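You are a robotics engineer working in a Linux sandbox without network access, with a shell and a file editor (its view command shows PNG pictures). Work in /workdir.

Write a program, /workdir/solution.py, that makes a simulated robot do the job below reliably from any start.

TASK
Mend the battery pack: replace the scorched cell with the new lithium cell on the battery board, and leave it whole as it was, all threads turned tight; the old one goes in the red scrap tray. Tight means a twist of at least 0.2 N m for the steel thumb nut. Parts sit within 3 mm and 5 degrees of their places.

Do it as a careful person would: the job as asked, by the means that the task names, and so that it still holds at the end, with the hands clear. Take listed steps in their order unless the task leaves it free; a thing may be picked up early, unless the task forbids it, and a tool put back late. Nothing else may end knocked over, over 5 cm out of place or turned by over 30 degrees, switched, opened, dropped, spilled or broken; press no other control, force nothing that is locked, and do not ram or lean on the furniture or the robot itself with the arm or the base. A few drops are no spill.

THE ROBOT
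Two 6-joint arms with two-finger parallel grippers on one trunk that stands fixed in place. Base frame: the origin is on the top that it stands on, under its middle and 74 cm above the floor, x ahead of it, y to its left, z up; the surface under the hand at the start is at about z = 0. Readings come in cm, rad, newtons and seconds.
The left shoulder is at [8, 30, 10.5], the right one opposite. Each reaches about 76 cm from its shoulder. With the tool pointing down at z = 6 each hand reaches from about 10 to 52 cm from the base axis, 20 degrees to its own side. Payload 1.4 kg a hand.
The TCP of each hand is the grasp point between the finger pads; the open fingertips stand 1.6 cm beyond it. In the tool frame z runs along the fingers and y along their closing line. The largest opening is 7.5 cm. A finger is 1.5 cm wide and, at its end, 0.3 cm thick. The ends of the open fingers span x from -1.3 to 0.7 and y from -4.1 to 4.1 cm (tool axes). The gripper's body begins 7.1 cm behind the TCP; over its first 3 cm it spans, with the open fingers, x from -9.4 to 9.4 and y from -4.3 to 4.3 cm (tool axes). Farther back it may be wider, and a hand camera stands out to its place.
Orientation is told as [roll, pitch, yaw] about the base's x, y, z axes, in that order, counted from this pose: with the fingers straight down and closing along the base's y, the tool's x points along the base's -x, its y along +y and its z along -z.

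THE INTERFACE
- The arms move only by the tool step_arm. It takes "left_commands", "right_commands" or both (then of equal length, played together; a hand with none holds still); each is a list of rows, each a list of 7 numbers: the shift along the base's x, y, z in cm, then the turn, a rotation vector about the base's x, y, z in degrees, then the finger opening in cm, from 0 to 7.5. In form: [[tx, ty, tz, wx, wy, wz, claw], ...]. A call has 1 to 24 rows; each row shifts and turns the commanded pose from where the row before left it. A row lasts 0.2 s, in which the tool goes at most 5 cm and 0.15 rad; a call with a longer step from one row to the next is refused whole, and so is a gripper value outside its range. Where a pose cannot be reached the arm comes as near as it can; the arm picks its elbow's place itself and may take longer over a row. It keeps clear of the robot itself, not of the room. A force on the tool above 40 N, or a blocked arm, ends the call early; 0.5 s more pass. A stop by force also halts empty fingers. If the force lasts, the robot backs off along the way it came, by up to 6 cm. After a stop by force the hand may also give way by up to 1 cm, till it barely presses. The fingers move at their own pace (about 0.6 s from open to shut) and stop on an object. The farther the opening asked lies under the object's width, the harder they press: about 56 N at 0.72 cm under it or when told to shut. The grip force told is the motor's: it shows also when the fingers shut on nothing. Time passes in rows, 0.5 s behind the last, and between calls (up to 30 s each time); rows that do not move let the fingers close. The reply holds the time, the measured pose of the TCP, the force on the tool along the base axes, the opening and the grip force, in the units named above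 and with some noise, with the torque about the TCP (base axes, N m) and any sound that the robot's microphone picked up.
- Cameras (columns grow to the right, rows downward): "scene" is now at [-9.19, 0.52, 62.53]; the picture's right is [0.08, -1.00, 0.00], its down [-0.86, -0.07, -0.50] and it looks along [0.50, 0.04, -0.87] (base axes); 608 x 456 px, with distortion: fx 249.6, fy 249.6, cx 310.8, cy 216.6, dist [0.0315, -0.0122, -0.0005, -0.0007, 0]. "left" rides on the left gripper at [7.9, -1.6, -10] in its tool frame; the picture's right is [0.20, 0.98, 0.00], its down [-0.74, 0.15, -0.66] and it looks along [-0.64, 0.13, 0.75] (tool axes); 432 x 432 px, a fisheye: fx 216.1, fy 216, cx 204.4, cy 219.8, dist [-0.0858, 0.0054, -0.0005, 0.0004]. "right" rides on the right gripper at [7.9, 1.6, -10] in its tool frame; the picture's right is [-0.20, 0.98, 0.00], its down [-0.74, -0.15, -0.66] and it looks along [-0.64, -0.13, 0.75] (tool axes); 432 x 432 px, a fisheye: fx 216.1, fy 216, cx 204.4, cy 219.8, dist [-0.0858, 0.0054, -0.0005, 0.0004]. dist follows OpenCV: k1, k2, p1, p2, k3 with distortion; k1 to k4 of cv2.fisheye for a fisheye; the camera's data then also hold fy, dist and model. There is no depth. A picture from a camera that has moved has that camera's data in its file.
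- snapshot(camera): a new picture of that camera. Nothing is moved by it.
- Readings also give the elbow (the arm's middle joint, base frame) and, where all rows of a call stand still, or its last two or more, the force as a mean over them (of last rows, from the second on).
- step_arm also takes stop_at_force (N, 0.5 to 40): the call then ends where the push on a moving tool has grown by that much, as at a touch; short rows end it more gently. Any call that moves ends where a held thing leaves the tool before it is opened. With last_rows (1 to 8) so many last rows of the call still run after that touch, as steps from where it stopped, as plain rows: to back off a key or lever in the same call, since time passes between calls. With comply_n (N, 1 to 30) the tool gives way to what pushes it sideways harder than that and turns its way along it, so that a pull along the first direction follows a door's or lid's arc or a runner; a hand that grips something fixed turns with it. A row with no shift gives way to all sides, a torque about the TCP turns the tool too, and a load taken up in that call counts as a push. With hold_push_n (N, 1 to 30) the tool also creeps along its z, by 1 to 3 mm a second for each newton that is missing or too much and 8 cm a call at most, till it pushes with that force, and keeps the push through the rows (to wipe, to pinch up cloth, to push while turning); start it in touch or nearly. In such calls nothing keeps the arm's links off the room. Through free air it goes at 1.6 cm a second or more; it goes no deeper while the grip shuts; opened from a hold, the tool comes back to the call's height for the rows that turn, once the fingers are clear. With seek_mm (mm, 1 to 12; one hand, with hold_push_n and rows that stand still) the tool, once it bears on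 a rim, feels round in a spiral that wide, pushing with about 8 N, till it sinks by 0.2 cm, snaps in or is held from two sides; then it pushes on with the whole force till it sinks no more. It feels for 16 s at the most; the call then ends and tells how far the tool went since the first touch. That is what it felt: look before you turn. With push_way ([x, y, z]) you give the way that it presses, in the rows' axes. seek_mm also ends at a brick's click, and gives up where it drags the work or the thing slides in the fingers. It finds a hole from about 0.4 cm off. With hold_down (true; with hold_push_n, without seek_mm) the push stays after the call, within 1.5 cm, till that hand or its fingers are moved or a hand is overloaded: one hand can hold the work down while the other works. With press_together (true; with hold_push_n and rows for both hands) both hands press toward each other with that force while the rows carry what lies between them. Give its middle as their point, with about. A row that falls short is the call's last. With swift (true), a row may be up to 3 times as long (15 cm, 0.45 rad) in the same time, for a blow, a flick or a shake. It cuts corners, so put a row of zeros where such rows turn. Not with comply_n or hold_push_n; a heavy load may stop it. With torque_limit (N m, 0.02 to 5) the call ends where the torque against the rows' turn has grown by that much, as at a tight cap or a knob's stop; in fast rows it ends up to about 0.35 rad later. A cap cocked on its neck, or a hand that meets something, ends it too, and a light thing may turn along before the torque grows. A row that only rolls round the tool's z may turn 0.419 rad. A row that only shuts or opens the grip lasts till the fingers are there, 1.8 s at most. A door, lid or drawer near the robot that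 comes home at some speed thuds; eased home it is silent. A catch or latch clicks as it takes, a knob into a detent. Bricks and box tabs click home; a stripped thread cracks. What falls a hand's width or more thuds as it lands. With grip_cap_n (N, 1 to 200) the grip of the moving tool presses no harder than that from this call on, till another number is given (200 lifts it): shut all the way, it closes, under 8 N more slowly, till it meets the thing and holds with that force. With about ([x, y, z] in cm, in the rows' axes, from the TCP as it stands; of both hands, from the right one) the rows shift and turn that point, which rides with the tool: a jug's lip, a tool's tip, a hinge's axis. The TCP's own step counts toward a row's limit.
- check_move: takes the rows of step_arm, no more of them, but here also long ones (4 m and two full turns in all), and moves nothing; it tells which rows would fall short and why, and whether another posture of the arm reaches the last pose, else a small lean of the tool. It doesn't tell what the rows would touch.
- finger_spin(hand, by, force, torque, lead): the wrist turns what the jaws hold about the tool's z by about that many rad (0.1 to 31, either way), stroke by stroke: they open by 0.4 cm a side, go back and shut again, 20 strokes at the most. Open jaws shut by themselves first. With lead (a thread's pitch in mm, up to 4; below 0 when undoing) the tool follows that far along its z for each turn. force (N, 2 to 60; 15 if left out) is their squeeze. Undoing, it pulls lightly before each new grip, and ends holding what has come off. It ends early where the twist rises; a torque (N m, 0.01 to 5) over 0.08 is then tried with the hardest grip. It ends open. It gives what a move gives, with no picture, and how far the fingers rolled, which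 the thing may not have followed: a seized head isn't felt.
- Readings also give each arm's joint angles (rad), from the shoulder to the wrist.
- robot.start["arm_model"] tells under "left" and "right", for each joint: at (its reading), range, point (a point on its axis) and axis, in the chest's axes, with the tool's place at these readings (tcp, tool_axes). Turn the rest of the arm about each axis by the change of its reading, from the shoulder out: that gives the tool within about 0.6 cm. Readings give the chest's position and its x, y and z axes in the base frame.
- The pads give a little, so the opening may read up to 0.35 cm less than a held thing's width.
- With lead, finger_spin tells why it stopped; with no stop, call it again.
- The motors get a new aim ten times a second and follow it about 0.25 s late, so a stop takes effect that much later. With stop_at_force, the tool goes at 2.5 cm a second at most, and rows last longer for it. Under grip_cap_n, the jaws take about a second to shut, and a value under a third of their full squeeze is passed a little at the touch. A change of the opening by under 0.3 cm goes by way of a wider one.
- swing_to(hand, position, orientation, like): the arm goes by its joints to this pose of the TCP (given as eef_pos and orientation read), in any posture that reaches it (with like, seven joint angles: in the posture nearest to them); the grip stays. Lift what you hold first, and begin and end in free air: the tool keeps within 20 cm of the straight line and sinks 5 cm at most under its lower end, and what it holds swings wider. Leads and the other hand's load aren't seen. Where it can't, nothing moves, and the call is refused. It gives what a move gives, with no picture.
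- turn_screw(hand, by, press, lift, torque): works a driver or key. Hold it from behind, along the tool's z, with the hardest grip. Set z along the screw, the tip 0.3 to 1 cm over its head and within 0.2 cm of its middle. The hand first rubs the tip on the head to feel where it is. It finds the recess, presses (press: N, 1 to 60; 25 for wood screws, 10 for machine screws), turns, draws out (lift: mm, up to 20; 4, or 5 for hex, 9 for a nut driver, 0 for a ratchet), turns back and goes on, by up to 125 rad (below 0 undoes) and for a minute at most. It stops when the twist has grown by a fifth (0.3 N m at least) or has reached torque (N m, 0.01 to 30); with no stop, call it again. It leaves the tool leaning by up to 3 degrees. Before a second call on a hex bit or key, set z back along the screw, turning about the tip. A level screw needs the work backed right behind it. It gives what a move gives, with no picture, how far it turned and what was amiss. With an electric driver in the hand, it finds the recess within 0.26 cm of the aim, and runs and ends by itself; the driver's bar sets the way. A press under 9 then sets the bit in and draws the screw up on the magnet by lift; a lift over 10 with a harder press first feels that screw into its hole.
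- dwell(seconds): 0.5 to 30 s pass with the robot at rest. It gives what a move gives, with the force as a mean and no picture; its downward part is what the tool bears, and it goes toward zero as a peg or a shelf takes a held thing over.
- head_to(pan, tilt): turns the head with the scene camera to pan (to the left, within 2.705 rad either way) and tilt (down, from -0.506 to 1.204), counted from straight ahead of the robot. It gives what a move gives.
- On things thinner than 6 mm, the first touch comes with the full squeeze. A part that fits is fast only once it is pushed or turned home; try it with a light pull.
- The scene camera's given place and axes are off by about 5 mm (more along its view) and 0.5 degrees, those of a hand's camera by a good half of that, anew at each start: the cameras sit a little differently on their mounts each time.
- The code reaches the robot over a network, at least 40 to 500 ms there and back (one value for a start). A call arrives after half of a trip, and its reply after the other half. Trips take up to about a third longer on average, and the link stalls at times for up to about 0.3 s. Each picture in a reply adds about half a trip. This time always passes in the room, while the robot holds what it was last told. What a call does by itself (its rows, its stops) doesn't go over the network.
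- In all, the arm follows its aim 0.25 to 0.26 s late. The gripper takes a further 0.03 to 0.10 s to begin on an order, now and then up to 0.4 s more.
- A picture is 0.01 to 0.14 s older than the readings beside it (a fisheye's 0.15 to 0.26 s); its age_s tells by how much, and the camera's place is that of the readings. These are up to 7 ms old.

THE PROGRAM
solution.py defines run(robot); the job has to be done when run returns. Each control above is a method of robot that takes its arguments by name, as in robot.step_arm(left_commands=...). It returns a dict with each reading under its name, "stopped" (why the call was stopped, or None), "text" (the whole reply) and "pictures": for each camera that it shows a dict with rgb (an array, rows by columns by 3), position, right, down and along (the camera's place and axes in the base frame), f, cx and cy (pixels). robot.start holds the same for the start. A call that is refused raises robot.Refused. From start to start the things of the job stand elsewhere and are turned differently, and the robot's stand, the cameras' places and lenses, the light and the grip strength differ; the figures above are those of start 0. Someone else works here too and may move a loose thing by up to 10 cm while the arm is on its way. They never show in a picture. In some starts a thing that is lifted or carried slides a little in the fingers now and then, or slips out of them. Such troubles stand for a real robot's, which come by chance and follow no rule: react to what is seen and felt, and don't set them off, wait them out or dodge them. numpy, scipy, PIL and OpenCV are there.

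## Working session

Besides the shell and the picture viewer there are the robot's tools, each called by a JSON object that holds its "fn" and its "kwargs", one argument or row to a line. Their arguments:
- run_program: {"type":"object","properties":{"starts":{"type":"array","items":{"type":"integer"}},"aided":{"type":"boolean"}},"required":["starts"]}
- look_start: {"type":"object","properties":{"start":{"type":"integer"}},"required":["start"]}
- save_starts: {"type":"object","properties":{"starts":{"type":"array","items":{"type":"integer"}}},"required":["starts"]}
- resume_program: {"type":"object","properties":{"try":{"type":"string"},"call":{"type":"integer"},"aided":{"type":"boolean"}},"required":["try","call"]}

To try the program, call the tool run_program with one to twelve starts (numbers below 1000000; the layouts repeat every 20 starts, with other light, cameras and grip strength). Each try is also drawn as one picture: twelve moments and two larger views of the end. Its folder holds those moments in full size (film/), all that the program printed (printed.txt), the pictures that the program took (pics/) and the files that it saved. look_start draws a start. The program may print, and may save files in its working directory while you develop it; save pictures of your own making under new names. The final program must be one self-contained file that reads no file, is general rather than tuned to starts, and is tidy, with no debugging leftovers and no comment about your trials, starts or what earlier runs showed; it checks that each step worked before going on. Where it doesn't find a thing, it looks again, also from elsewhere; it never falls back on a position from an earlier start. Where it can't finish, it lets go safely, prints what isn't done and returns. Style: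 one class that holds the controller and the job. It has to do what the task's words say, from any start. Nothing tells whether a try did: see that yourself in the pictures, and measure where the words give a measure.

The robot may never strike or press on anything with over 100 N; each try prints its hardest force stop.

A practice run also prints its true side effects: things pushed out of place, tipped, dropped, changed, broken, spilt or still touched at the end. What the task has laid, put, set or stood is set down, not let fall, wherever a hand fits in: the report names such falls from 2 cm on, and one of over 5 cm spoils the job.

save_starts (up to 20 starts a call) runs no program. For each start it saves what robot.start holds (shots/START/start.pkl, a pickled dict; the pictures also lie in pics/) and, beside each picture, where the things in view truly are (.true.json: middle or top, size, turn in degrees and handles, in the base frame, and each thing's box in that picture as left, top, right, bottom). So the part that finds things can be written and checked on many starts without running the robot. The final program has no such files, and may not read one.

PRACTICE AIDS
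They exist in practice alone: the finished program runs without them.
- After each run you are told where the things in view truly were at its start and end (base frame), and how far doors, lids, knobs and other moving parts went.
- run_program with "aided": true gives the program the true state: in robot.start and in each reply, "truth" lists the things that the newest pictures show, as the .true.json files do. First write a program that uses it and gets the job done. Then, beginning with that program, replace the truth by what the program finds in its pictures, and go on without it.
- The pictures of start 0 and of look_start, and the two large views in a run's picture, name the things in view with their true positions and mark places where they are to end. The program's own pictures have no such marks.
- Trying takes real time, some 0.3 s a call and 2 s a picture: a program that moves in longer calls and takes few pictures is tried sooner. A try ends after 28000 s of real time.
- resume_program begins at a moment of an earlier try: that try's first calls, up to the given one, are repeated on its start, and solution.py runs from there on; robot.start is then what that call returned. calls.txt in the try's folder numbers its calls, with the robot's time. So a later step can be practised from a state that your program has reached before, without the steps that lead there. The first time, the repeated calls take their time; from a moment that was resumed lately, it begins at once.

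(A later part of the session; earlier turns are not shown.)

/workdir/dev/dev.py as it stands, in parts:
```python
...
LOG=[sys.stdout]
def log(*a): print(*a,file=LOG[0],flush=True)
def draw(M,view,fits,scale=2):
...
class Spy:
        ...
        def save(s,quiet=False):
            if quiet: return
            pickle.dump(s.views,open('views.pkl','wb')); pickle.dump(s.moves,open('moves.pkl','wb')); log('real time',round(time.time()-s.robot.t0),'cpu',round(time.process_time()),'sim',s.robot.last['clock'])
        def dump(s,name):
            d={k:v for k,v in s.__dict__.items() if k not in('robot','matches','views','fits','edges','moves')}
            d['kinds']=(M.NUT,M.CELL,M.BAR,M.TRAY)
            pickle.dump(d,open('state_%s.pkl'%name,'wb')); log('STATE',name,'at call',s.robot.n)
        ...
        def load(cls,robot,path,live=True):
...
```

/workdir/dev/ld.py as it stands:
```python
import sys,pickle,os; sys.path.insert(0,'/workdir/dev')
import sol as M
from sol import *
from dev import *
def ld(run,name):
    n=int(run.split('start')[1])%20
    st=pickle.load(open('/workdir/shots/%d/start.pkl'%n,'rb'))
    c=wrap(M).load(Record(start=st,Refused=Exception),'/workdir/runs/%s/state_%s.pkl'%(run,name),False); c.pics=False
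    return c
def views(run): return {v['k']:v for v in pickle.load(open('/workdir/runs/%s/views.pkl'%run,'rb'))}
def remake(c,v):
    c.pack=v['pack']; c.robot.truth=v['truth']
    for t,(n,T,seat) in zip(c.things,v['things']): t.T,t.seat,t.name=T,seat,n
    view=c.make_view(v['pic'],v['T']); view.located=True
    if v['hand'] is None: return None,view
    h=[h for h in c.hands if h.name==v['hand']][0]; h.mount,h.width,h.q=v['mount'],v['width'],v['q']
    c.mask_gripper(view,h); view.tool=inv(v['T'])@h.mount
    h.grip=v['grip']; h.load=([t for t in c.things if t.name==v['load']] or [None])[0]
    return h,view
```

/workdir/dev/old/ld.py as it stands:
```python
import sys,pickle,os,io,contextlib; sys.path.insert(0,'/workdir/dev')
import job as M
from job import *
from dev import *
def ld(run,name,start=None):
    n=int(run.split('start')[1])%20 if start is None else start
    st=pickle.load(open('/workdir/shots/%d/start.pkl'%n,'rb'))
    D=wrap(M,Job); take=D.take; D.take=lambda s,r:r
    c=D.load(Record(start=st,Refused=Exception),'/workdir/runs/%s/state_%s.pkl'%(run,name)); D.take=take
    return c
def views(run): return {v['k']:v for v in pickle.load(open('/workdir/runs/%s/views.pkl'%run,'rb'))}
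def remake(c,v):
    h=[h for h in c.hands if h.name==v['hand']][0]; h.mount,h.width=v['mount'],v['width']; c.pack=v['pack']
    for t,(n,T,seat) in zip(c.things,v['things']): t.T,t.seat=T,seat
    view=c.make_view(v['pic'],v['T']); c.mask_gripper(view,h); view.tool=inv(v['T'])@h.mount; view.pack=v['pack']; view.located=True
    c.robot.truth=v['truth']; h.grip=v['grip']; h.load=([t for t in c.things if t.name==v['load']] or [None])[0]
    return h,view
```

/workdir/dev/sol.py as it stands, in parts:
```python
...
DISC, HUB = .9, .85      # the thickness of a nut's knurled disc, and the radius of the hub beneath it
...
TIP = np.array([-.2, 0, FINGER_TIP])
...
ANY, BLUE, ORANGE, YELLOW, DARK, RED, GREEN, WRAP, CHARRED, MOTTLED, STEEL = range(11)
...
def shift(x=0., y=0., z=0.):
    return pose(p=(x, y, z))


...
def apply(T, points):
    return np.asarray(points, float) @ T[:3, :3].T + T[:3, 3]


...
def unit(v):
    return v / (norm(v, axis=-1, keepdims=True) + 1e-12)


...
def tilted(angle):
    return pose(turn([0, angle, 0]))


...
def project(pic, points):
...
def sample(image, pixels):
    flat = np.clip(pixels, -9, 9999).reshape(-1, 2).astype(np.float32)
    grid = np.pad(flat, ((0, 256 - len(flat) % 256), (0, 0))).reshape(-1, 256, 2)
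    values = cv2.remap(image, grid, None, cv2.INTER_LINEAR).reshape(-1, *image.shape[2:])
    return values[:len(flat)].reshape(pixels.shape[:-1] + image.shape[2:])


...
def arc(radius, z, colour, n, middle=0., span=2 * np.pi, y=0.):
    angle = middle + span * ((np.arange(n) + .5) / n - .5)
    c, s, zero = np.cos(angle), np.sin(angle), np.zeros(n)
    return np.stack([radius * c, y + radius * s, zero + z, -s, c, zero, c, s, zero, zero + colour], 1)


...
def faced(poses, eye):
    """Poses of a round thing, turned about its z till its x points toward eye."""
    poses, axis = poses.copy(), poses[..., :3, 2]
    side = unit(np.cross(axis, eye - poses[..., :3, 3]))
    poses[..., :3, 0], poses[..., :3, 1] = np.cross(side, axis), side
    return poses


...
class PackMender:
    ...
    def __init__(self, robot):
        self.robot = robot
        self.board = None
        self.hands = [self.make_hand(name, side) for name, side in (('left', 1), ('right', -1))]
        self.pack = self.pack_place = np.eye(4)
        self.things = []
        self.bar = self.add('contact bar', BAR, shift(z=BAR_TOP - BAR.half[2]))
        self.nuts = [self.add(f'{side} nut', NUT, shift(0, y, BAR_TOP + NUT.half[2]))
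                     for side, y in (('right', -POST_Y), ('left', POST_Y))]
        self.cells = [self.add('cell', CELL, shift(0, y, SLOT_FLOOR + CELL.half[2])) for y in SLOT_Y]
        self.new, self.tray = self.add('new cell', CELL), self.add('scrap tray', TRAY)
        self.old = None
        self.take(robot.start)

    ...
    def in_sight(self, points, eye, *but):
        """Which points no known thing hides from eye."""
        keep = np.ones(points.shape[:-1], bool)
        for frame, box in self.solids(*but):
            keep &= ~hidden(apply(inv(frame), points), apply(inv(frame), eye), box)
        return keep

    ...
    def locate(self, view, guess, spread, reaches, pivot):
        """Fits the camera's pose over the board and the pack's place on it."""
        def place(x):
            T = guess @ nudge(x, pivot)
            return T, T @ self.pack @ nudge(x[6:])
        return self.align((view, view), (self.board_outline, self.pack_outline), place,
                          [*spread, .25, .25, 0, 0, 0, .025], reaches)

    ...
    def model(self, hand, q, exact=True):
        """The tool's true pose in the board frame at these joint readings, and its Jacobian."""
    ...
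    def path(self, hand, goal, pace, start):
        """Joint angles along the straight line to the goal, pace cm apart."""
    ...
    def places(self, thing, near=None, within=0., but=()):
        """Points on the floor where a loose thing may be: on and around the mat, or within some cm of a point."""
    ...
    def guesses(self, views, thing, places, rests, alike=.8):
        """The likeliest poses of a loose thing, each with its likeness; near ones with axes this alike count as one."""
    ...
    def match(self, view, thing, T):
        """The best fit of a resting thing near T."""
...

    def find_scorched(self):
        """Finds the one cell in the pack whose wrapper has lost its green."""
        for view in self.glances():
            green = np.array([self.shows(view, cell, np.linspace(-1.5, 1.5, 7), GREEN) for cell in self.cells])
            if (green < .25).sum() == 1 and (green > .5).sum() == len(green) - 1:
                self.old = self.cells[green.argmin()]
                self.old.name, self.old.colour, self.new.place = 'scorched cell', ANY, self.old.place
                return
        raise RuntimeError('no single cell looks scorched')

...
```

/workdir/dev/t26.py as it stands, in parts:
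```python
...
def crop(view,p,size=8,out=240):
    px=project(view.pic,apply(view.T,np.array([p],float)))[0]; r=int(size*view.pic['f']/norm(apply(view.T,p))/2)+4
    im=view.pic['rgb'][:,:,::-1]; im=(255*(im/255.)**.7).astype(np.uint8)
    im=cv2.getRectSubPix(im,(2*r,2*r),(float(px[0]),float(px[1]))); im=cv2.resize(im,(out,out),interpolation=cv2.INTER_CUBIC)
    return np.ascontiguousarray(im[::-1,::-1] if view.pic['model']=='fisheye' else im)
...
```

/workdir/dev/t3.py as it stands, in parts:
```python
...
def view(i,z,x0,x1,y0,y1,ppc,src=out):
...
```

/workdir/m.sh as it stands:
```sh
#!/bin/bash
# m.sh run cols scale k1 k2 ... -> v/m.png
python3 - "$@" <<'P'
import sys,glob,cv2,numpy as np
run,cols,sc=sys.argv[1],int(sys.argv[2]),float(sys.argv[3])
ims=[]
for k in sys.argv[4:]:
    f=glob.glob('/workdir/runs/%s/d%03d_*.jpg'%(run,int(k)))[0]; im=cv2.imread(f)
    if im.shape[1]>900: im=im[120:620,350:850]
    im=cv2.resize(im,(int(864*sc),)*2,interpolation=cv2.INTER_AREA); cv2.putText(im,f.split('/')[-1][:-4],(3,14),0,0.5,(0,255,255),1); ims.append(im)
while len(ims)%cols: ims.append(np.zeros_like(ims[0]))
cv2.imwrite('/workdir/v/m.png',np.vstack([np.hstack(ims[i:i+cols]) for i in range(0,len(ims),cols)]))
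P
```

```bash
cd /workdir; sed -n '193,205p;274,284p' runs/031_start88/log.txt | sed -E 's/\[ +/[/g; s/ +\]/]/g; s/ +/ /g; s/contact bar/bar/g; s/\b0\././g' | cut -c1-200; ./m.sh 031_start88 4 .5 111 112 116 146 148 150 151 152; grep -h "SET contact" runs/029_start*/log.txt | cut -c1-60; grep -c "hold.*contact bar" runs/029_start*/log.txt | tr '\n' ' '
```

```text
DRAG bar [5.96 -.28 1.8] tilt [12.8 -.1] yaw -.9 ERR [.06 .02 -.] true yaw -1.0 tilt 14
 look 110 r 212 .61 156/289 d .22 off [.33 -.03 -.08] [.6 .6 -.] pack [.62 .03] .2 TCP [6.16 -.78 6.37] tilt [.9 -11.9] yaw 90.3 w .22 # 365 t 747.4
 trim [-.13 -.05 -.2] -> [-.13 -.05 -.2 .] in 0
SHOVE [5.96 -.28 2.91] [4.99 -3.33 .] 4 True
 look 111 r 245 .62 153/296 d .06 off [.04 .01 -.05] [.1 .1 -.] pack [.42 .03] .1 TCP [9.01 -2.37 14.19] tilt [-17. -9.9] yaw 30.0 w 7.46 # 373 t 763.0
 find 112 examine bar True [(49, .21), (16, .11), (12, .08), (23, .13), (18, .1), (25, .15)] [6.02 -.39 1.57] tilt [-2.6 -.1] yaw .2 ERR [.12 .01 .07] true yaw .0 tilt 0
SOUGHT bar [6.02 -.39 1.57] tilt [-2.6 -.1] yaw .2 ERR [.12 .01 .07] true yaw .0 tilt 0 in 6
DRAGGED [6.02 -.39 1.57] tilt [-2.6 -.1] yaw .2 ERR [.12 .01 .07] true yaw .0 tilt 0
DRAG bar [6.02 -.39 1.57] tilt [-2.6 -.1] yaw .2 ERR [.12 .01 .07] true yaw .0 tilt 0
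 look 113 r 219 .63 162/292 d .22 off [.12 -. -.02] [-.2 .5 .] pack [.69 .04] -.1 TCP [6.1 -.93 6.29] tilt [.6 -11.1] yaw 89.5 w .36 # 376 t 772.7
 trim [-.15 -.04 -.17] -> [-.06 .06 -.17 .] in 1
 #380 step_arm {} | stopped in row 18 (right hand): the force on the tool passed its limit at 40 N (the readings are from after the stop); the commanded pose is now the measured one | | w .36 g .0 F [
TROUBLE insert_contactbar RuntimeError('the right arm was stopped on its way') # 381 t 783.3
PICK bar right lean .25 side .00 yaw 90 claw 5.0 [10.37 -1.77 1.5] tilt [-. -.] yaw -.2
 look 146 r 321 .75 222/326 d .05 off [.02 .06 -.07] [-.2 .1 .1] pack [.47 .07] -.2 TCP [10.46 -2.28 14.1] tilt [.4 -13.7] yaw 90.0 w 5.02 # 491 t 996.8
 find 147 still_there bar True [(182, .77), (182, .77), (82, .42), (90, .46), (56, .29)] [10.23 -1.79 1.5] tilt [-. -.] yaw -.2 ERR [.13 .01 .] true yaw .0 tilt 0
 look 148 r 152 .57 134/249 d .23 off [.02 .03 -.01] [-. .1 .1] pack [.74 .07] .2 TCP [10.21 -2.36 4.48] tilt [-. -14.] yaw 89.7 w 5.02 # 493 t 999.7
 find 149 still_there bar True [(181, .77), (187, .79), (19, .14), (16, .13), (20, .13), (19, .13)] [10.41 -1.95 1.5] tilt [-. -.] yaw -.3 ERR [.31 -.15 .] true yaw .0 tilt 0
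 trim [-.05 -.09 -.26] -> [-.05 -.09 -.16 .] in 2
 look 150 r 181 .65 164/262 d .23 off [-. .16 -.09] [.1 .1 .4] pack [.83 .03] .4 TCP [10.43 -2.28 2.92] tilt [-.1 -14.4] yaw 89.9 w 2.55 # 498 t 1006.3
 look 151 r 203 .63 180/298 d .22 off [-.01 .13 -.15] [.1 .2 .4] pack [.73 -.01] .5 TCP [10.17 -2.47 5.85] tilt [.8 -13.9] yaw 89.9 w 2.52 # 501 t 1010.4
 hold 152 bar False [(120, .64), (161, .85), (161, .85)] d [-.03 -.08 .33] [-.2 -.7 -.2] [10.14 -1.83 4.11] tilt [1. -.2] yaw .2 ERR [.44 .17 -.29] true yaw .0 tilt 2
 look 153 r 194 .97 115/121 d .2 off [.02 .01 .03] [-. -. -.] pack [.41 .03] .1 TCP [.73 -.7 14.81] tilt [.2 -14.] yaw 90.5 w 2.52 # 505 t 1014.6
 hold 154 bar True [(155, .82), (156, .83), (143, .76)] d [. . .] [. . .] [.72 -.06 13.07] tilt [.2 -.3] yaw .8 ERR [.12 .04 .07] true yaw 1.0 tilt 2
SET contact bar [12.  19.5  1.5] tilt [ 0. -0.] yaw 0.0
SET contact bar [ -7.5 -15.    1.5] tilt [ 0. -0.] yaw 0.0
SET contact bar [12.  25.5  1.5] tilt [ 0. -0.] yaw 0.0
SET contact bar [ -7.5 -21.    1.5] tilt [-0.  0.] yaw -0.0
SET contact bar [10.5 19.5  1.5] tilt [ 0. -0.] yaw 0.0
SET contact bar [-7.5 12.   1.5] tilt [ 0. -0.] yaw 0.0
SET contact bar [12.  19.5  1.5] tilt [-0.  0.] yaw -0.0
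SET contact bar [10.5 -1.5  1.5] tilt [ 0. -0.] yaw -0.0
SET contact bar [10.5 -1.5  1.5] tilt [-0.  0.] yaw -0.0
SET contact bar [12.  25.5  1.5] tilt [0. 0.] yaw 0.0
SET contact bar [10.5 -1.5  1.5] tilt [ 0. -0.] yaw 0.0
SET contact bar [13.5 10.5  1.5] tilt [-0. -0.] yaw -0.0
runs/029_start100/log.txt:5 runs/029_start101/log.txt:5 runs/029_start102/log.txt:5 runs/029_start103/log.txt:5 runs/029_start104/log.txt:6 runs/029_start105/log.txt:5 runs/029_start106/log.txt:2 runs/029_start107/log.txt:17 runs/029_start108/log.txt:5 runs/029_start109/log.txt:5 runs/029_start110/log.txt:5 runs/029_start111/log.txt:2 
```

View /workdir/v/m.png

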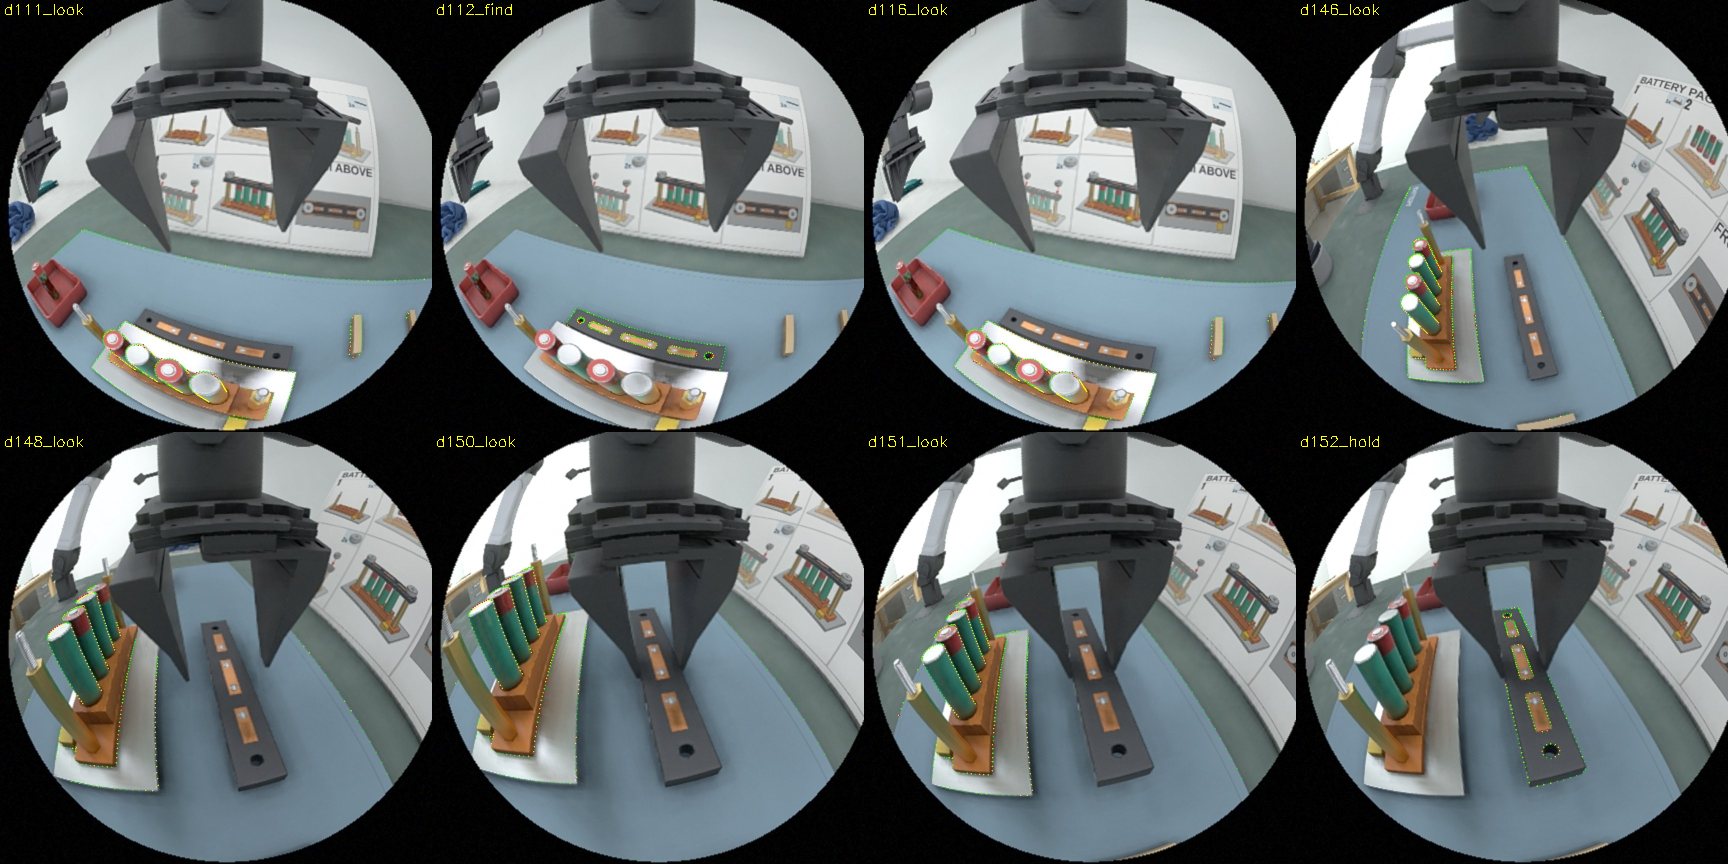

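```bash
cd /workdir/dev; cat > t83.py <<'P'
from ld import *
LOG[0]=open(os.devnull,'w')
run='031_start88'; c=ld(run,'t4'); V=views(run)
ims=[]
for k in (148,150):
    v=V[k]; h,view=remake(c,v); tr=[t for t in v['truth'] if 'holder' in t['name']]
    print(k,[ (np.array(t['centre'])-v['H'],t['yaw']) for t in tr], c.pack[:2,3])
    f=c.locate(view,view.T,[.5]*3+[.03]*3,(7,4,2,1.5),view.tool[:3,3])
    im=draw(M,view,[f],4); ims.append(im[650:1650,0:900])
cv2.imwrite('/workdir/v/m.png',np.hstack(ims))
P
python3 t83.py
```

```text
148 [(array([0.4, 0. , 5.8]), -90.0)] [0.74 0.07]
150 [(array([0.4, 0. , 5.8]), -90.0)] [0.83 0.03]
```

View /workdir/v/m.png

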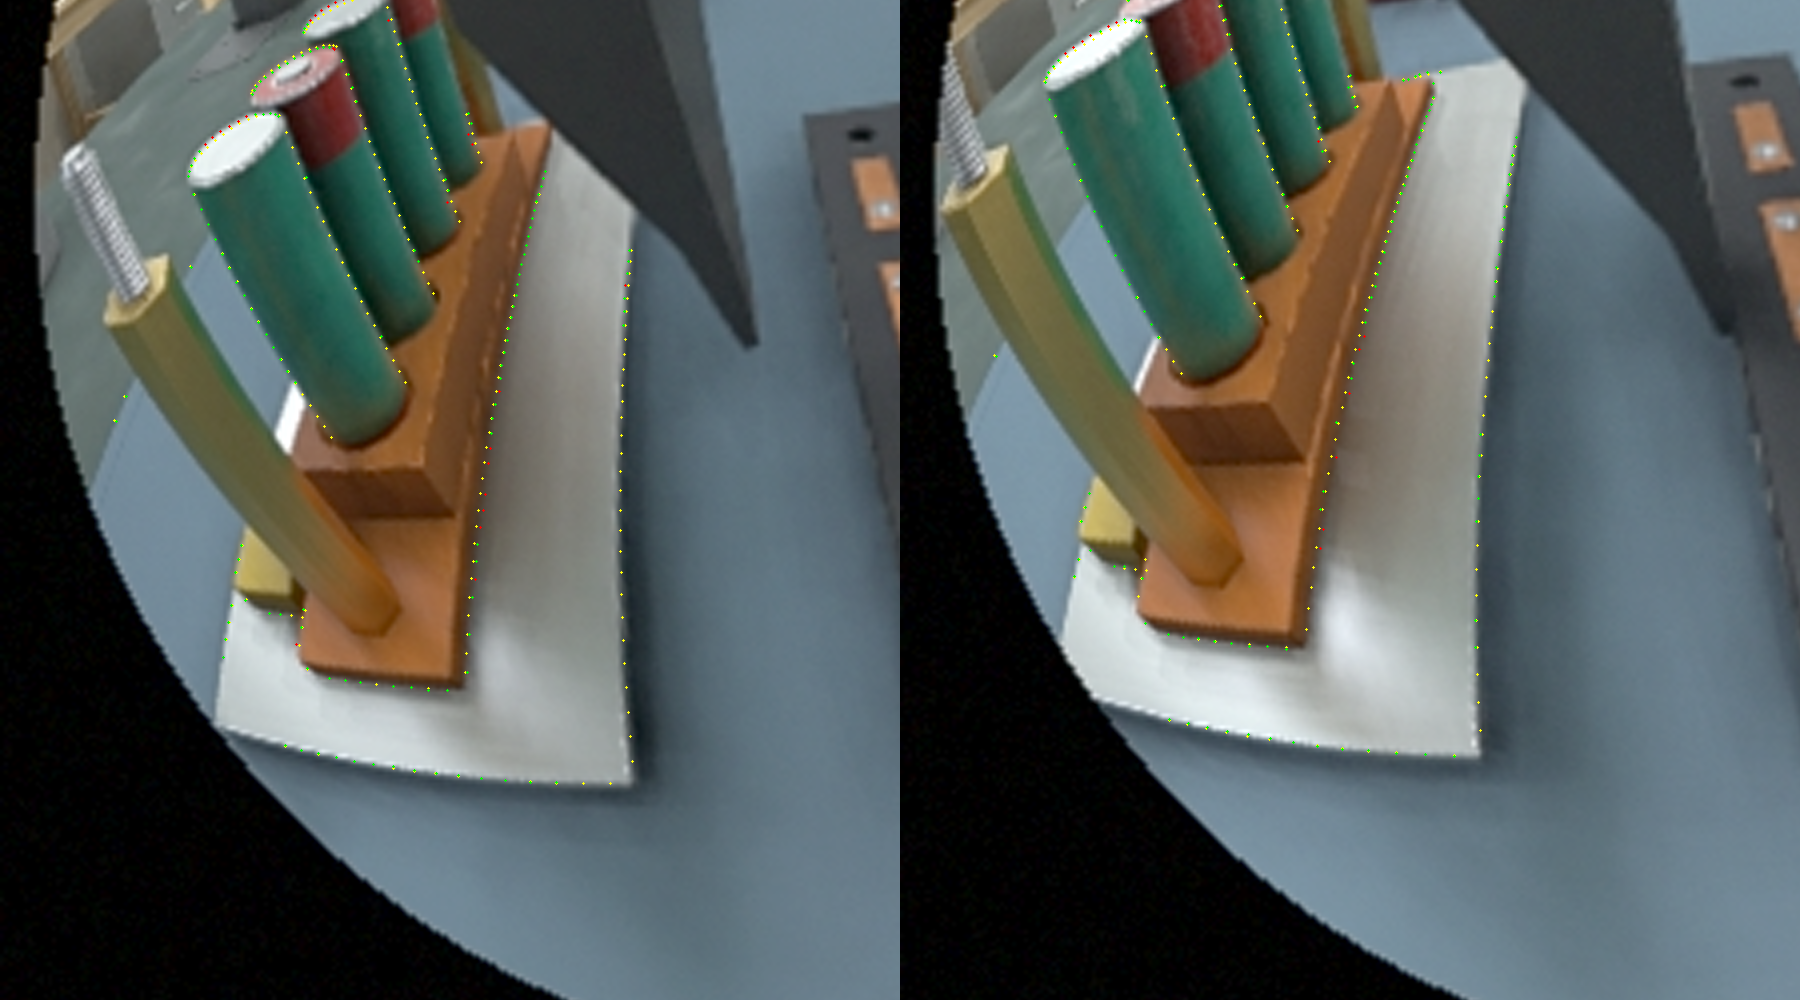

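```bash
cd /workdir; f(){ grep -n "DROP\|TROUBLE\|PICK\|SET\|SOUGHT\|HAND\|DRAG\|SHOVE\|TIP\|STEP\|hold\|  #\|above\|press" runs/$1/log.txt | sed -n "/$2/,/$3/p" | sed -E 's/\[ +/[/g; s/ +\]/]/g; s/ +/ /g; s/RuntimeError//; s/contact bar/bar/g; s/\b0\././g; s/d \[\. \. \.\] \[\. \. \.\] //' | cut -c1-175; }; f 031_start93 take_off_rightnut take_off_leftnut; f 031_start93 insert_contactbar 'TROUBLE screw_on' 
```

```text
12:STEP take_off_rightnut # 11 t 16.3
53: hold 23 right nut True [(30, .79), (30, .79), (22, .55)] [.22 -6.83 13.07] tilt [-.1 .] yaw 129.7 ERR [.02 .07 -.03] true yaw -65.0 tilt 1
54:SET right nut [10.5 -9. 1.7] tilt [-. .] yaw 45.0
55:DROPPING right nut at [2.75 -7.74 14.21]
56:DROP at row 4 of 17
57:TROUBLE take_off_rightnut ('the right nut slipped out of the fingers') # 116 t 215.1
59:STEP take_off_rightnut # 121 t 222.1
90:SOUGHT right nut [3.37 -7.1 2.25] tilt [-. .] yaw -.0 ERR [.07 -. -.05] true yaw 83.0 tilt 180 in 85
92:STEP take_off_leftnut # 177 t 307.4
202:STEP insert_contactbar # 378 t 624.6
203:PICK bar right lean .25 side .00 yaw 90 claw 5.0 [10.48 5.87 1.5] tilt [-. -.] yaw -.5
211: hold 130 bar True [(150, .79), (151, .8), (151, .8)] [10.24 5.66 4.01] tilt [.9 .9] yaw -.4 ERR [.04 .16 .01] true yaw -1.0 tilt 2
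212:DROPPING bar at [5.15 2.26 11.34]
213:DROP at row 6 of 13
214:TROUBLE insert_contactbar ('the bar slipped out of the fingers') # 394 t 642.3
216:STEP insert_contactbar # 399 t 649.5
221:SOUGHT bar [5.61 3.05 1.5] tilt [-. -.] yaw .1 ERR [.01 .15 -.] true yaw .0 tilt 0 in 17
222:DRAG bar [5.61 3.05 1.5] tilt [-. -.] yaw .1 ERR [.01 .15 -.] true yaw .0 tilt 0
225:SHOVE [5.61 3.05 2.6] [4.99 3.33 .] 4 True
229:SOUGHT bar [5.69 2.89 1.59] tilt [-1.7 .3] yaw .5 ERR [.09 -.11 .09] true yaw .0 tilt 0 in 12
230:DRAGGED [5.69 2.89 1.59] tilt [-1.7 .3] yaw .5 ERR [.09 -.11 .09] true yaw .0 tilt 0
231:DRAG bar [5.69 2.89 1.59] tilt [-1.7 .3] yaw .5 ERR [.09 -.11 .09] true yaw .0 tilt 0
234:SHOVE [5.69 2.89 2.69] [4.99 3.33 .] 4 True
238:SOUGHT bar [5.69 3.06 1.59] tilt [-2.2 .3] yaw .0 ERR [.09 .06 .09] true yaw .0 tilt 0 in 12
239:DRAGGED [5.69 3.06 1.59] tilt [-2.2 .3] yaw .0 ERR [.09 .06 .09] true yaw .0 tilt 0
240:PICK bar left lean .65 side .00 yaw -90 claw 3.9 [5.69 3.06 1.59] tilt [-2.2 .3] yaw .0
248: hold 154 bar True [(94, .49), (110, .57), (107, .56)] [4.96 3.72 7.76] tilt [2.2 -1.3] yaw 1.5 ERR [-.04 .12 -.04] true yaw 2.0 tilt 1
249:SET bar [10.5 7.5 1.5] tilt [. .] yaw .0
251: hold 156 bar True [(84, .44), (109, .57), (94, .49)] [10.5 7.66 3.84] tilt [-.3 -.4] yaw .6 ERR [-.1 .16 .04] true yaw 1.0 tilt 2
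254:PICK bar right lean .25 side .00 yaw 91 claw 5.0 [10.56 7.37 1.5] tilt [-. -.] yaw .7
262: hold 165 bar True [(150, .79), (155, .82), (155, .82)] [10.64 7.39 4.18] tilt [.6 .6] yaw .5 ERR [.04 .09 -.02] true yaw .0 tilt 1
264: hold 167 bar True [(151, .8), (152, .8), (145, .77)] [.39 .05 13.08] tilt [. -.4] yaw 1.6 ERR [.09 -.05 .08] true yaw 2.0 tilt 1
266: hold 169 bar True [(156, .83), (161, .85), (144, .76)] [.01 -.1 11.28] tilt [.6 .2] yaw 1.5 ERR [.11 -. .08] true yaw 1.0 tilt 0
268: above .98 xy [-. -.06] F [1.7 1.3 .] # 485
269: above .98 xy [-. -.06] F [1.7 1.3 .] # 485
270: press 6 -.05 F [1.6 .3 10.2] # 487
271: above -.01 xy [-.01 -.07] F [1.6 .3 10.2] # 487
275:STEP screw_on_rightnut # 490 t 818.8
276:PICK right nut right lean -.10 side .00 yaw -15 claw 5.0 [3.37 -7.1 2.25] tilt [-. .] yaw -.0
284: hold 177 right nut True [(14, .42), (18, .53), (18, .53)] [3.74 -7.17 13.08] tilt [-.3 .1] yaw -15.5 ERR [.04 .13 .08] true yaw 84.0 tilt 180
285:SET right nut [10.5 -1.5 1.7] tilt [. .] yaw 60.0
287: hold 179 right nut True [(12, .35), (15, .44), (15, .44)] [10.78 -1.37 3.72] tilt [1.1 .1] yaw 58.8 ERR [.28 .03 -.08] true yaw -21.0 tilt 179
290:PICK right nut right lean .16 side .00 yaw 75 claw 5.0 [10.33 -1.78 1.7] tilt [-. -.] yaw 60.0
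298: hold 188 right nut False [(15, .39), (24, .63), (21, .55)] d [.01 .03 .02] [. 3.6 -.] [10.02 -2.5 4.61] tilt [1.1 3.7] yaw 75.0 ERR [.02 -.7 -.09] true yaw -20.0 tilt 180
300: hold 190 right nut True [(23, .61), (26, .65), (17, .42)] [.4 -7.07 13.23] tilt [. -.1] yaw 130.5 ERR [.4 -.37 .13] true yaw 35.0 tilt 176
302: hold 192 right nut True [(23, .61), (27, .68), (27, .68)] [.16 -6.93 11.57] tilt [. .] yaw 131.0 ERR [.36 -.43 .07] true yaw 36.0 tilt 176
304: press 4 -.05 F [-.1 . 8.9] # 530
306: press -6 .99 F [-.4 -1.3 -1.2] # 534
308: hold 194 right nut True [(20, .53), (23, .57), (13, .33)] [-.24 -6.73 13.1] tilt [.1 .2] yaw 131.6 ERR [.36 -.33 .1] true yaw 36.0 tilt 177
310: hold 196 right nut True [(21, .55), (28, .7), (23, .57)] [.07 -6.67 11.39] tilt [.5 .5] yaw 131.5 ERR [.47 -.37 .09] true yaw 36.0 tilt 177
312: press 4 -.05 F [-.3 .3 8.5] # 544
314: press -6 .89 F [-.6 -.3 -2.2] # 548
316: hold 198 right nut True [(20, .53), (22, .56), (21, .53)] [.2 -6.77 13.15] tilt [.1 .2] yaw 131.2 ERR [.4 -.37 .15] true yaw 36.0 tilt 177
318: hold 200 right nut True [(22, .58), (25, .62), (25, .62)] [.24 -6.72 11.49] tilt [-.4 -.1] yaw 130.8 ERR [.44 -.42 .09] true yaw 35.0 tilt 177
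320: press 4 -.04 F [-.1 -.3 7.] # 559
322: press -6 1.07 F [-.4 -.4 -1.9] # 563
324: hold 202 right nut True [(20, .53), (22, .56), (15, .38)] [.07 -6.71 13.25] tilt [.2 -.1] yaw 130.9 ERR [.37 -.41 .05] true yaw 35.0 tilt 177
326: hold 204 right nut True [(22, .58), (25, .62), (6, .15)] [.13 -6.75 11.57] tilt [-. .] yaw 130.9 ERR [.43 -.35 .07] true yaw 35.0 tilt 177
328: press 4 -.05 F [1.1 .2 7.6] # 574
330: press -6 1.0 F [.4 -.7 -1.4] # 578
331:TROUBLE screw_on_rightnut ('the thread does not take the right nut') # 582 t 976.2
```

```bash
cd /workdir; grep -n "find.*right nut" runs/031_start93/log.txt | sed -E 's/\[ +/[/g; s/ +\]/]/g; s/ +/ /g; s/\b0\././g' | cut -c1-200 | head -34; cat > dev/crop.py <<'P'
# crop.py run x y z half k1 k2 ... : crops around a board point
from ld import *
run=sys.argv[1]; p=np.array(list(map(float,sys.argv[2:5]))); half=float(sys.argv[5]); V=views(run); ims=[]
for k in map(int,sys.argv[6:]):
    v=V[k]; q=apply(v['T'],p); px=project(v['pic'],q); r=max(8,int(half*v['pic']['f']/norm(q))); x,y=px.astype(int)
    im=np.pad(v['pic']['rgb'],((200,200),(200,200),(0,0)))[y+200-r:y+200+r,x+200-r:x+200+r,::-1]
    im=cv2.resize(im,(280,280),interpolation=cv2.INTER_CUBIC); im=np.ascontiguousarray(im[::-1,::-1] if v['hand'] else im); cv2.putText(im,str(k),(3,14),0,.5,(0,255,255)); ims.append(im)
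while len(ims)%5: ims.append(ims[0]*0)
cv2.imwrite('/workdir/v/m.png',np.vstack([np.hstack(ims[i:i+5]) for i in range(0,len(ims),5)]))
P
```

```text
60: find 26 spot right nut True [(43, .69), (30, .14), (23, .12), (37, .09), (51, .64), (33, .39)] [-3.15 -8.22 2.25] tilt [. -.] FLIP yaw 180.0 ERR [-6.45 -1.12 -.05] true yaw 83.0 tilt 180
63: find 30 examine right nut False [(40, .77), (39, .52), (25, .43), (28, .42), (44, .73), (35, .46)]
64: find 31 spot right nut True [(43, .69), (30, .14), (23, .12), (37, .09), (51, .64), (33, .39)] [-.73 -6.7 10.4] tilt [-. .] yaw .0 ERR [-4.03 .4 8.1] true yaw 83.0 tilt 180
67: find 35 examine right nut False [(24, .59), (13, .35), (17, .31), (15, .32), (28, .53), (30, .3)]
68: find 36 spot right nut True [(30, .14), (23, .12), (37, .09), (51, .64), (33, .39), (56, .68)] [-10.31 27.45 2.3] tilt [-57.1 4.4] yaw 176.1 ERR [-10.31 20.75 -8.1] true yaw 1.0 tilt 0
71: find 40 examine right nut False [(23, .32), (28, .51)]
73: find 42 spot right nut True [(17, -.14), (20, .3), (28, .37), (9, .23), (35, .45), (36, .48)] [-3.66 6.89 2.25] tilt [. -.] yaw .0 ERR [-3.66 .19 -8.15] true yaw 1.0 tilt 0
76: find 46 examine right nut False [(20, .42), (21, .47), (42, .66), (26, .38), (28, .46), (22, .46)]
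77: find 47 spot right nut True [(17, -.14), (20, .3), (28, .37), (9, .23), (36, .48), (26, -.14)] [22.29 15.56 3.7] tilt [. .] FLIP yaw 180.0 ERR [22.29 8.86 -6.7] true yaw 1.0 tilt 0
80: find 51 examine right nut False [(35, .31), (20, -.13)]
81: find 52 spot right nut True [(17, -.14), (20, .3), (28, .37), (9, .23), (26, -.14), (26, .43)] [-10.17 23.95 2.3] tilt [-57.3 1.8] yaw 165.2 ERR [-10.17 17.25 -8.1] true yaw 1.0 tilt 0
84: find 56 examine right nut False [(7, -.44), (16, .02)]
86: find 58 spot right nut True [(22, 1.02), (22, .1), (18, .2), (11, .05), (29, .36), (28, .45)] [3.32 -7.09 2.25] tilt [-. .] yaw -.0 ERR [.02 .01 -.05] true yaw 83.0 tilt 180
89: find 62 examine right nut True [(17, .68), (31, .95), (31, .45), (17, .36), (45, .51), (40, .45)] [3.37 -7.1 2.25] tilt [-. .] yaw -.0 ERR [.07 -. -.05] true yaw 83.0 tilt 180
278: find 172 still_there right nut False [(16, .38)]
280: find 174 still_there right nut False [(0, .25)]
289: find 181 still_there right nut True [(33, .64), (33, .64)] [10.33 -1.78 1.7] tilt [-. -.] yaw 60.0 ERR [.23 -.08 -.] true yaw -20.0 tilt 180
292: find 183 still_there right nut True [(41, 1.24), (43, 1.25)] [10.13 -2.2 1.7] tilt [-. -.] yaw 52.9 ERR [.03 -.5 -.] true yaw -20.0 tilt 180
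294: find 185 still_there right nut True [(43, 1.07), (42, 1.07)] [10.08 -2.31 1.7] tilt [-. -.] yaw 64.5 ERR [-.02 -.61 -.] true yaw -20.0 tilt 180
338: find 209 still_there right nut True [(45, 1.14), (43, 1.15)] [10.43 -1.6 1.7] tilt [-. -.] yaw 84.2 ERR [-.07 -.4 .] true yaw -20.0 tilt 180
341: find 211 still_there right nut True [(46, 1.25), (46, 1.26)] [10.47 -1.72 1.7] tilt [. -.] yaw 93.9 ERR [-.03 -.52 -.] true yaw -20.0 tilt 180
343: find 213 still_there right nut True [(38, .98), (28, .64)] [10.42 -1.89 1.7] tilt [. -.] yaw 89.3 ERR [-.08 -.69 -.] true yaw -20.0 tilt 180
387: find 237 still_there right nut True [(36, 1.03), (29, 1.02)] [10.56 -1.24 1.7] tilt [-. -.] yaw 71.3 ERR [-.04 -.24 .] true yaw -21.0 tilt 180
390: find 239 still_there right nut True [(47, 1.24), (38, 1.28)] [10.56 -1.46 1.7] tilt [-. -.] yaw 64.1 ERR [-.04 -.46 -.] true yaw -21.0 tilt 180
392: find 241 still_there right nut True [(44, 1.08), (42, 1.06)] [10.52 -1.61 1.7] tilt [-. -.] yaw 52.4 ERR [-.08 -.61 .] true yaw -21.0 tilt 180
436: find 265 still_there right nut True [(43, 1.13), (46, 1.13)] [10.22 -1.5 1.7] tilt [. -.] yaw 63.6 ERR [-.08 -.5 -.] true yaw -16.0 tilt 180
439: find 267 still_there right nut True [(45, 1.24), (44, 1.25)] [10.29 -1.54 1.7] tilt [. -.] yaw 58.6 ERR [-.01 -.54 -.] true yaw -16.0 tilt 180
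441: find 269 still_there right nut True [(41, 1.03), (30, .76)] [10.27 -1.73 1.7] tilt [. -.] yaw 68.2 ERR [-.03 -.73 -.] true yaw -16.0 tilt 180
485: find 293 still_there right nut True [(44, 1.12), (43, 1.07)] [10.62 -1.55 1.7] tilt [. -.] yaw 63.8 ERR [-.08 -.35 .] true yaw -14.0 tilt 180
488: find 295 still_there right nut True [(47, 1.25), (48, 1.26)] [10.67 -1.71 1.7] tilt [-. -.] yaw 70.0 ERR [-.03 -.51 .] true yaw -14.0 tilt 180
490: find 297 still_there right nut True [(35, .99), (29, .69)] [10.57 -1.82 1.7] tilt [-. -.] yaw 70.4 ERR [-.13 -.62 .] true yaw -14.0 tilt 180
522: find 317 still_there right nut True [(43, 1.13), (23, .84)] [10.63 -1.63 1.7] tilt [-. -.] yaw 85.0 ERR [-.07 -.43 .] true yaw -15.0 tilt 180
525: find 319 still_there right nut True [(47, 1.26), (47, 1.27)] [10.7 -1.75 1.7] tilt [-. -.] yaw 94.1 ERR [-. -.55 -.] true yaw -15.0 tilt 180
527: find 321 still_there right nut True [(44, 1.05), (24, .79)] [10.67 -1.91 1.7] tilt [. -.] yaw 104.3 ERR [-.03 -.71 -.] true yaw -15.0 tilt 180
```

```bash
cd /workdir/dev; python3 crop.py 031_start93 10.1 -1.7 1.7 2.6 180 182 184 208 210 && cp ../v/m.png ../v/a.png; python3 crop.py 031_start93 3.3 -7.1 2.3 2.6 57 59 60 171 173 && python3 -c "
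import cv2,numpy as np
cv2.imwrite('/workdir/v/m.png',np.vstack([cv2.imread('/workdir/v/m.png'),cv2.imread('/workdir/v/a.png')]))"
```

```text
(no output)
```

View /workdir/v/m.png

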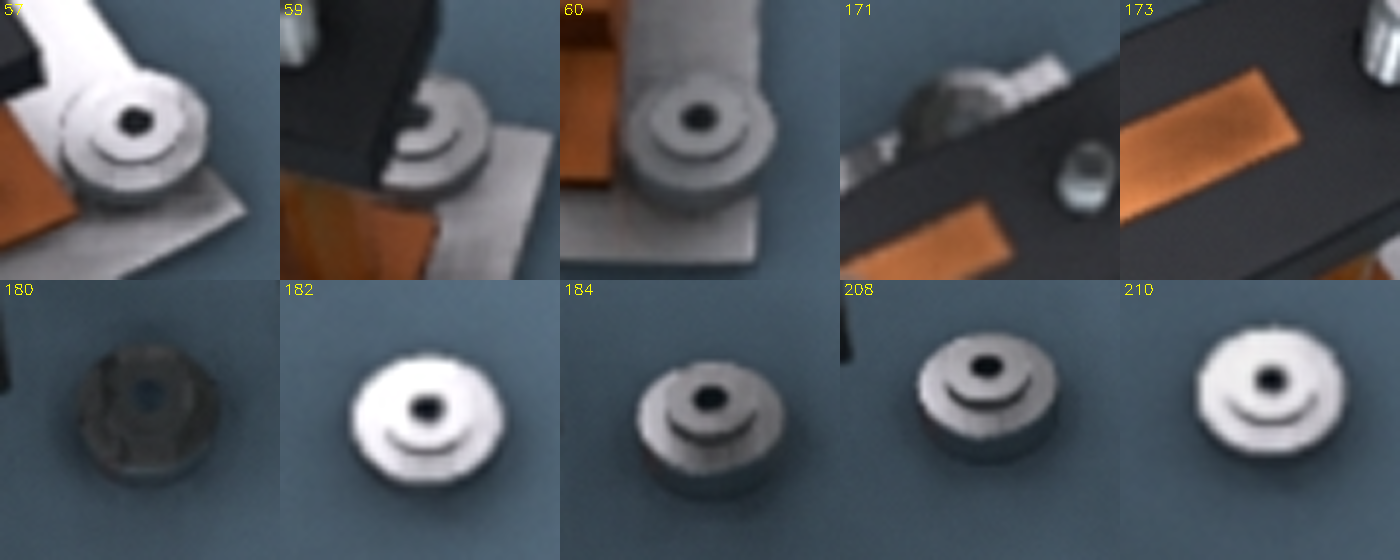

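```bash
cd /workdir/dev; cat > t84.py <<'P'
from ld import *
import glob,re
LOG[0]=open(os.devnull,'w')
out=[]
runs=[d.split('/')[-1] for d in sorted(glob.glob('/workdir/runs/0[23]*_start*')) if os.path.exists(d+'/views.pkl') and os.path.exists(d+'/state_find_scorched.pkl') and int(d.split('/')[-1][:3]) in (26,27,28,30,31)]
rng=np.random.default_rng(0)
for run in runs:
    try: c=ld(run,'find_scorched'); V=views(run)
    except Exception as e: print(run,repr(e)[:60]); continue
    cand={0:[],180:[]}
    for k,v in V.items():
        if not v['hand'] or not v['truth'] or not v.get('located') or v['load'] or v['H'] is None: continue
        for t in v['truth']:
            if 'nut' in t['name'] and t['tilt'] in (0,180):
                p=np.array(t['centre'])-v['H']; q=apply(v['T'],p)
                if p[2]<4 and norm(q)<22 and q[2]/norm(q)>.72: cand[t['tilt']].append((k,p))
    for tilt,L in cand.items():
        for i in rng.permutation(len(L))[:(3 if tilt==0 else 14)]:
            k,p=L[i]; v=V[k]; h,view=remake(c,v)
            for hh in c.hands: hh.load=None
            nut=min(c.nuts,key=lambda n:9 if n.T is None else norm(n.T[:3,3]-p)); nut.T=nut.seat=None
            if sample(view.free,project(view.pic,apply(view.T,p))[None])[0]<.9 or not c.in_sight(p[None],inv(view.T)[:3,3],nut)[0]: continue
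            out.append(dict(run=run,k=k,p=p,tilt=tilt,v=v,which=c.nuts.index(nut) if nut is c.nuts[0] else 1))
pickle.dump(out,open('flip.pkl','wb')); print(len(out),sum(o['tilt']==180 for o in out),{o['run'] for o in out if o['tilt']==180})
P
time python3 t84.py
```

```text
190 68 {'027_start40', '028_start56', '027_start44', '028_start62', '026_start37', '027_start46', '031_start94', '027_start48', '031_start93', '027_start50'}
real	0m12.024s
user	0m6.516s
sys	0m2.307s
```

```bash
cd /workdir/dev; cat > t85.py <<'P'
from ld import *
LOG[0]=open(os.devnull,'w')
D=pickle.load(open('flip.pkl','rb')); C={}; res=[]
for o in D:
    c=C.setdefault(o['run'],None) or ld(o['run'],'find_scorched'); C[o['run']]=c
    h,view=remake(c,o['v'])
    for hh in c.hands: hh.load=None
    nut=c.nuts[o['which']]; nut.T=nut.seat=None; r=[]
    for rest in (np.eye(4),tilted(np.pi)):
        gs=c.guesses([view],nut,c.places(nut,o['p'],1.5),[rest]) or [(0,shift(*o['p'])@rest)]
        s,f=max([(s,c.match(view,nut,T)) for s,T in gs],key=lambda x:x[0]+x[1].merit)
        T=f.T; eye=inv(view.T)[:3,3]; P=faced(T,eye)
        tone=lambda pts:sample(view.rgb,project(view.pic,apply(view.T@P,pts))).mean()
        r+=[s,f.merit,f.share]
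    wall=tone(arc(HUB+.02,-.4,ANY,5,0,1.4)[:,:3]); top=tone(arc(.6,-.7,ANY,5,0,1.4)[:,:3]); ring=tone(arc(1.15,-.2,ANY,5,0,1.4)[:,:3])
    e=unit(eye-T[:3,3]); res.append([o['tilt'],*r,wall,top,ring,e[2],norm(eye-T[:3,3]),o['k'],int(o['run'][-2:])])
R=np.array(res,float); np.save('flip.npy',R)
for tilt in (0,180):
    A=R[R[:,0]==tilt]; print(tilt,len(A))
    for name,d in (('score+merit',A[:,4]+A[:,5]-A[:,1]-A[:,2]),('merit',A[:,5]-A[:,2]),('share',A[:,6]-A[:,3]),('wall',np.log(np.minimum(A[:,8],A[:,9])/A[:,7]))):
        print('  ',name,np.percentile(d,[0,2,10,25,50,75,90,98,100]))
P
time python3 t85.py
```

```text
0 122
   score+merit [-1.37 -0.89 -0.67 -0.51 -0.37 -0.28 -0.2  -0.12  0.  ]
   merit [-1.01 -0.51 -0.41 -0.34 -0.26 -0.19 -0.12 -0.04  0.02]
   share [-0.81 -0.56 -0.44 -0.39 -0.33 -0.26 -0.18 -0.14 -0.12]
   wall [-1.15 -1.   -0.82 -0.64 -0.46 -0.17 -0.06  0.01  0.08]
180 68
   score+merit [-0.37 -0.27  0.01  0.14  0.23  0.43  0.65  0.91  0.95]
   merit [-0.13 -0.08  0.08  0.12  0.27  0.5   0.67  0.83  0.89]
   share [-0.28 -0.26 -0.13 -0.04  0.08  0.22  0.31  0.37  0.39]
   wall [-0.49 -0.41 -0.16 -0.05  0.08  0.4   0.5   0.55  0.57]
real	0m17.321s
user	0m16.375s
sys	0m1.089s
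```

```bash
cd /workdir/dev; grep -h "stopped in row" ../runs/031_start88/log.txt | cut -c170-330; python3 - <<'P'
from ld import *
LOG[0]=open(os.devnull,'w')
R=np.load('flip.npy'); A=R[R[:,0]==0]; d=A[:,4]+A[:,5]-A[:,1]-A[:,2]; print(A[np.argsort(-d)[:3]])
run='031_start88'; c=ld(run,'t2'); h=c.hands[1]
for m in pickle.load(open('/workdir/runs/%s/moves.pkl'%run,'rb')):
    if 364<=m['n']<=372 or 376<=m['n']<=383: 
        T=c.model(h,m['q'])[0]; A=c.model(h,m['aims'][-1])[0]; print(m['n'],m['caller'],len(m['aims']),'tip',apply(T,TIP),'aim',apply(A,TIP),'z',T[:3,2],'F',m['F'])
P
```

```text
e measured one |  | w 0.36 g 0.0 F [-1.0, -0.1, 1.9] M [-0.03, -0.01, 0.03] t 782.0
e measured one |  | w 0.31 g 0.1 F [-0.4, -0.2, 0.0] M [-0.04, -0.01, 0.0] t 836.2
1.4 F [-2.0, 0.0, 2.3] M [-0.02, -0.08, -0.07] t 1363.5
.3 F [-1.0, 0.7, 0.6] M [0.05, -0.02, -0.22] t 1714.4
[[  0.     0.69   0.63   0.73   0.67   0.65   0.6   77.45  37.8   71.08   0.69  14.39 106.    44.  ]
 [  0.     0.81   1.22   0.79   0.81   1.14   0.55 128.75 131.59 117.69   0.94  20.5  114.    57.  ]
 [  0.     1.     1.08   0.6    0.92   1.04   0.43 172.14  74.68 160.92   0.76  16.71  43.    46.  ]]
364 follow 8 tip [ 6.21 -0.25  4.79] aim [ 6.33 -0.57  3.99] z [-0.02  0.2  -0.98] F [ 0.5 -0.2  2.2]
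366 follow 5 tip [ 6.19 -0.24  3.09] aim [ 6.12 -0.53  2.75] z [-0.    0.2  -0.98] F [1.6 0.  0.6]
367 follow 3 tip [ 5.83 -0.45  2.4 ] aim [ 4.85 -1.29 -0.42] z [-0.01  0.19 -0.98] F [ 0.7 -0.3 10.3]
368 follow 18 tip [ 9.29 -3.33  1.08] aim [10.05 -4.27  0.16] z [-0.08  0.21 -0.97] F [-3.3 -1.5  1.7]
369 follow 7 tip [ 9.1  -3.31  2.84] aim [ 9.69 -3.56  4.33] z [-0.09  0.21 -0.97] F [ 0.  -0.1 -1.6]
371 follow 7 tip [ 9.47 -3.02 12.52] aim [ 9.26 -3.44 12.67] z [-0.03  0.23 -0.97] F [-2.7 -0.6 -0.7]
372 follow 12 tip [ 9.66 -1.99 12.71] aim [ 9.69 -2.17 13.36] z [ 0.3   0.17 -0.94] F [2.3 1.8 1.8]
377 follow 5 tip [ 6.17 -0.35  2.84] aim [ 6.01 -0.66  1.87] z [ 0.    0.2  -0.98] F [0.9 0.6 0.9]
378 trim 2 tip [ 6.07 -0.46  2.85] aim [ 6.   -0.7   3.01] z [ 0.    0.2  -0.98] F [ 0.5 -1.   0.4]
379 follow 3 tip [ 5.57 -0.7   1.94] aim [ 4.63 -1.23 -0.64] z [-0.02  0.19 -0.98] F [-0.5 -0.9 10.6]
381 follow 18 tip [ 9.37 -3.1   1.11] aim [10.06 -4.35 -0.07] z [-0.08  0.23 -0.97] F [-1.7 -0.7  0.6]
382 rest 1 tip [ 9.37 -3.1   1.11] aim [ 9.37 -3.1   1.11] z [-0.08  0.23 -0.97] F [ 0.6 -0.3  0.1]
383 rest 1 tip [ 8.88 -3.16  1.2 ] aim [ 9.37 -3.1   1.11] z [-0.1   0.22 -0.97] F [-2.   0.4  2. ]
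```

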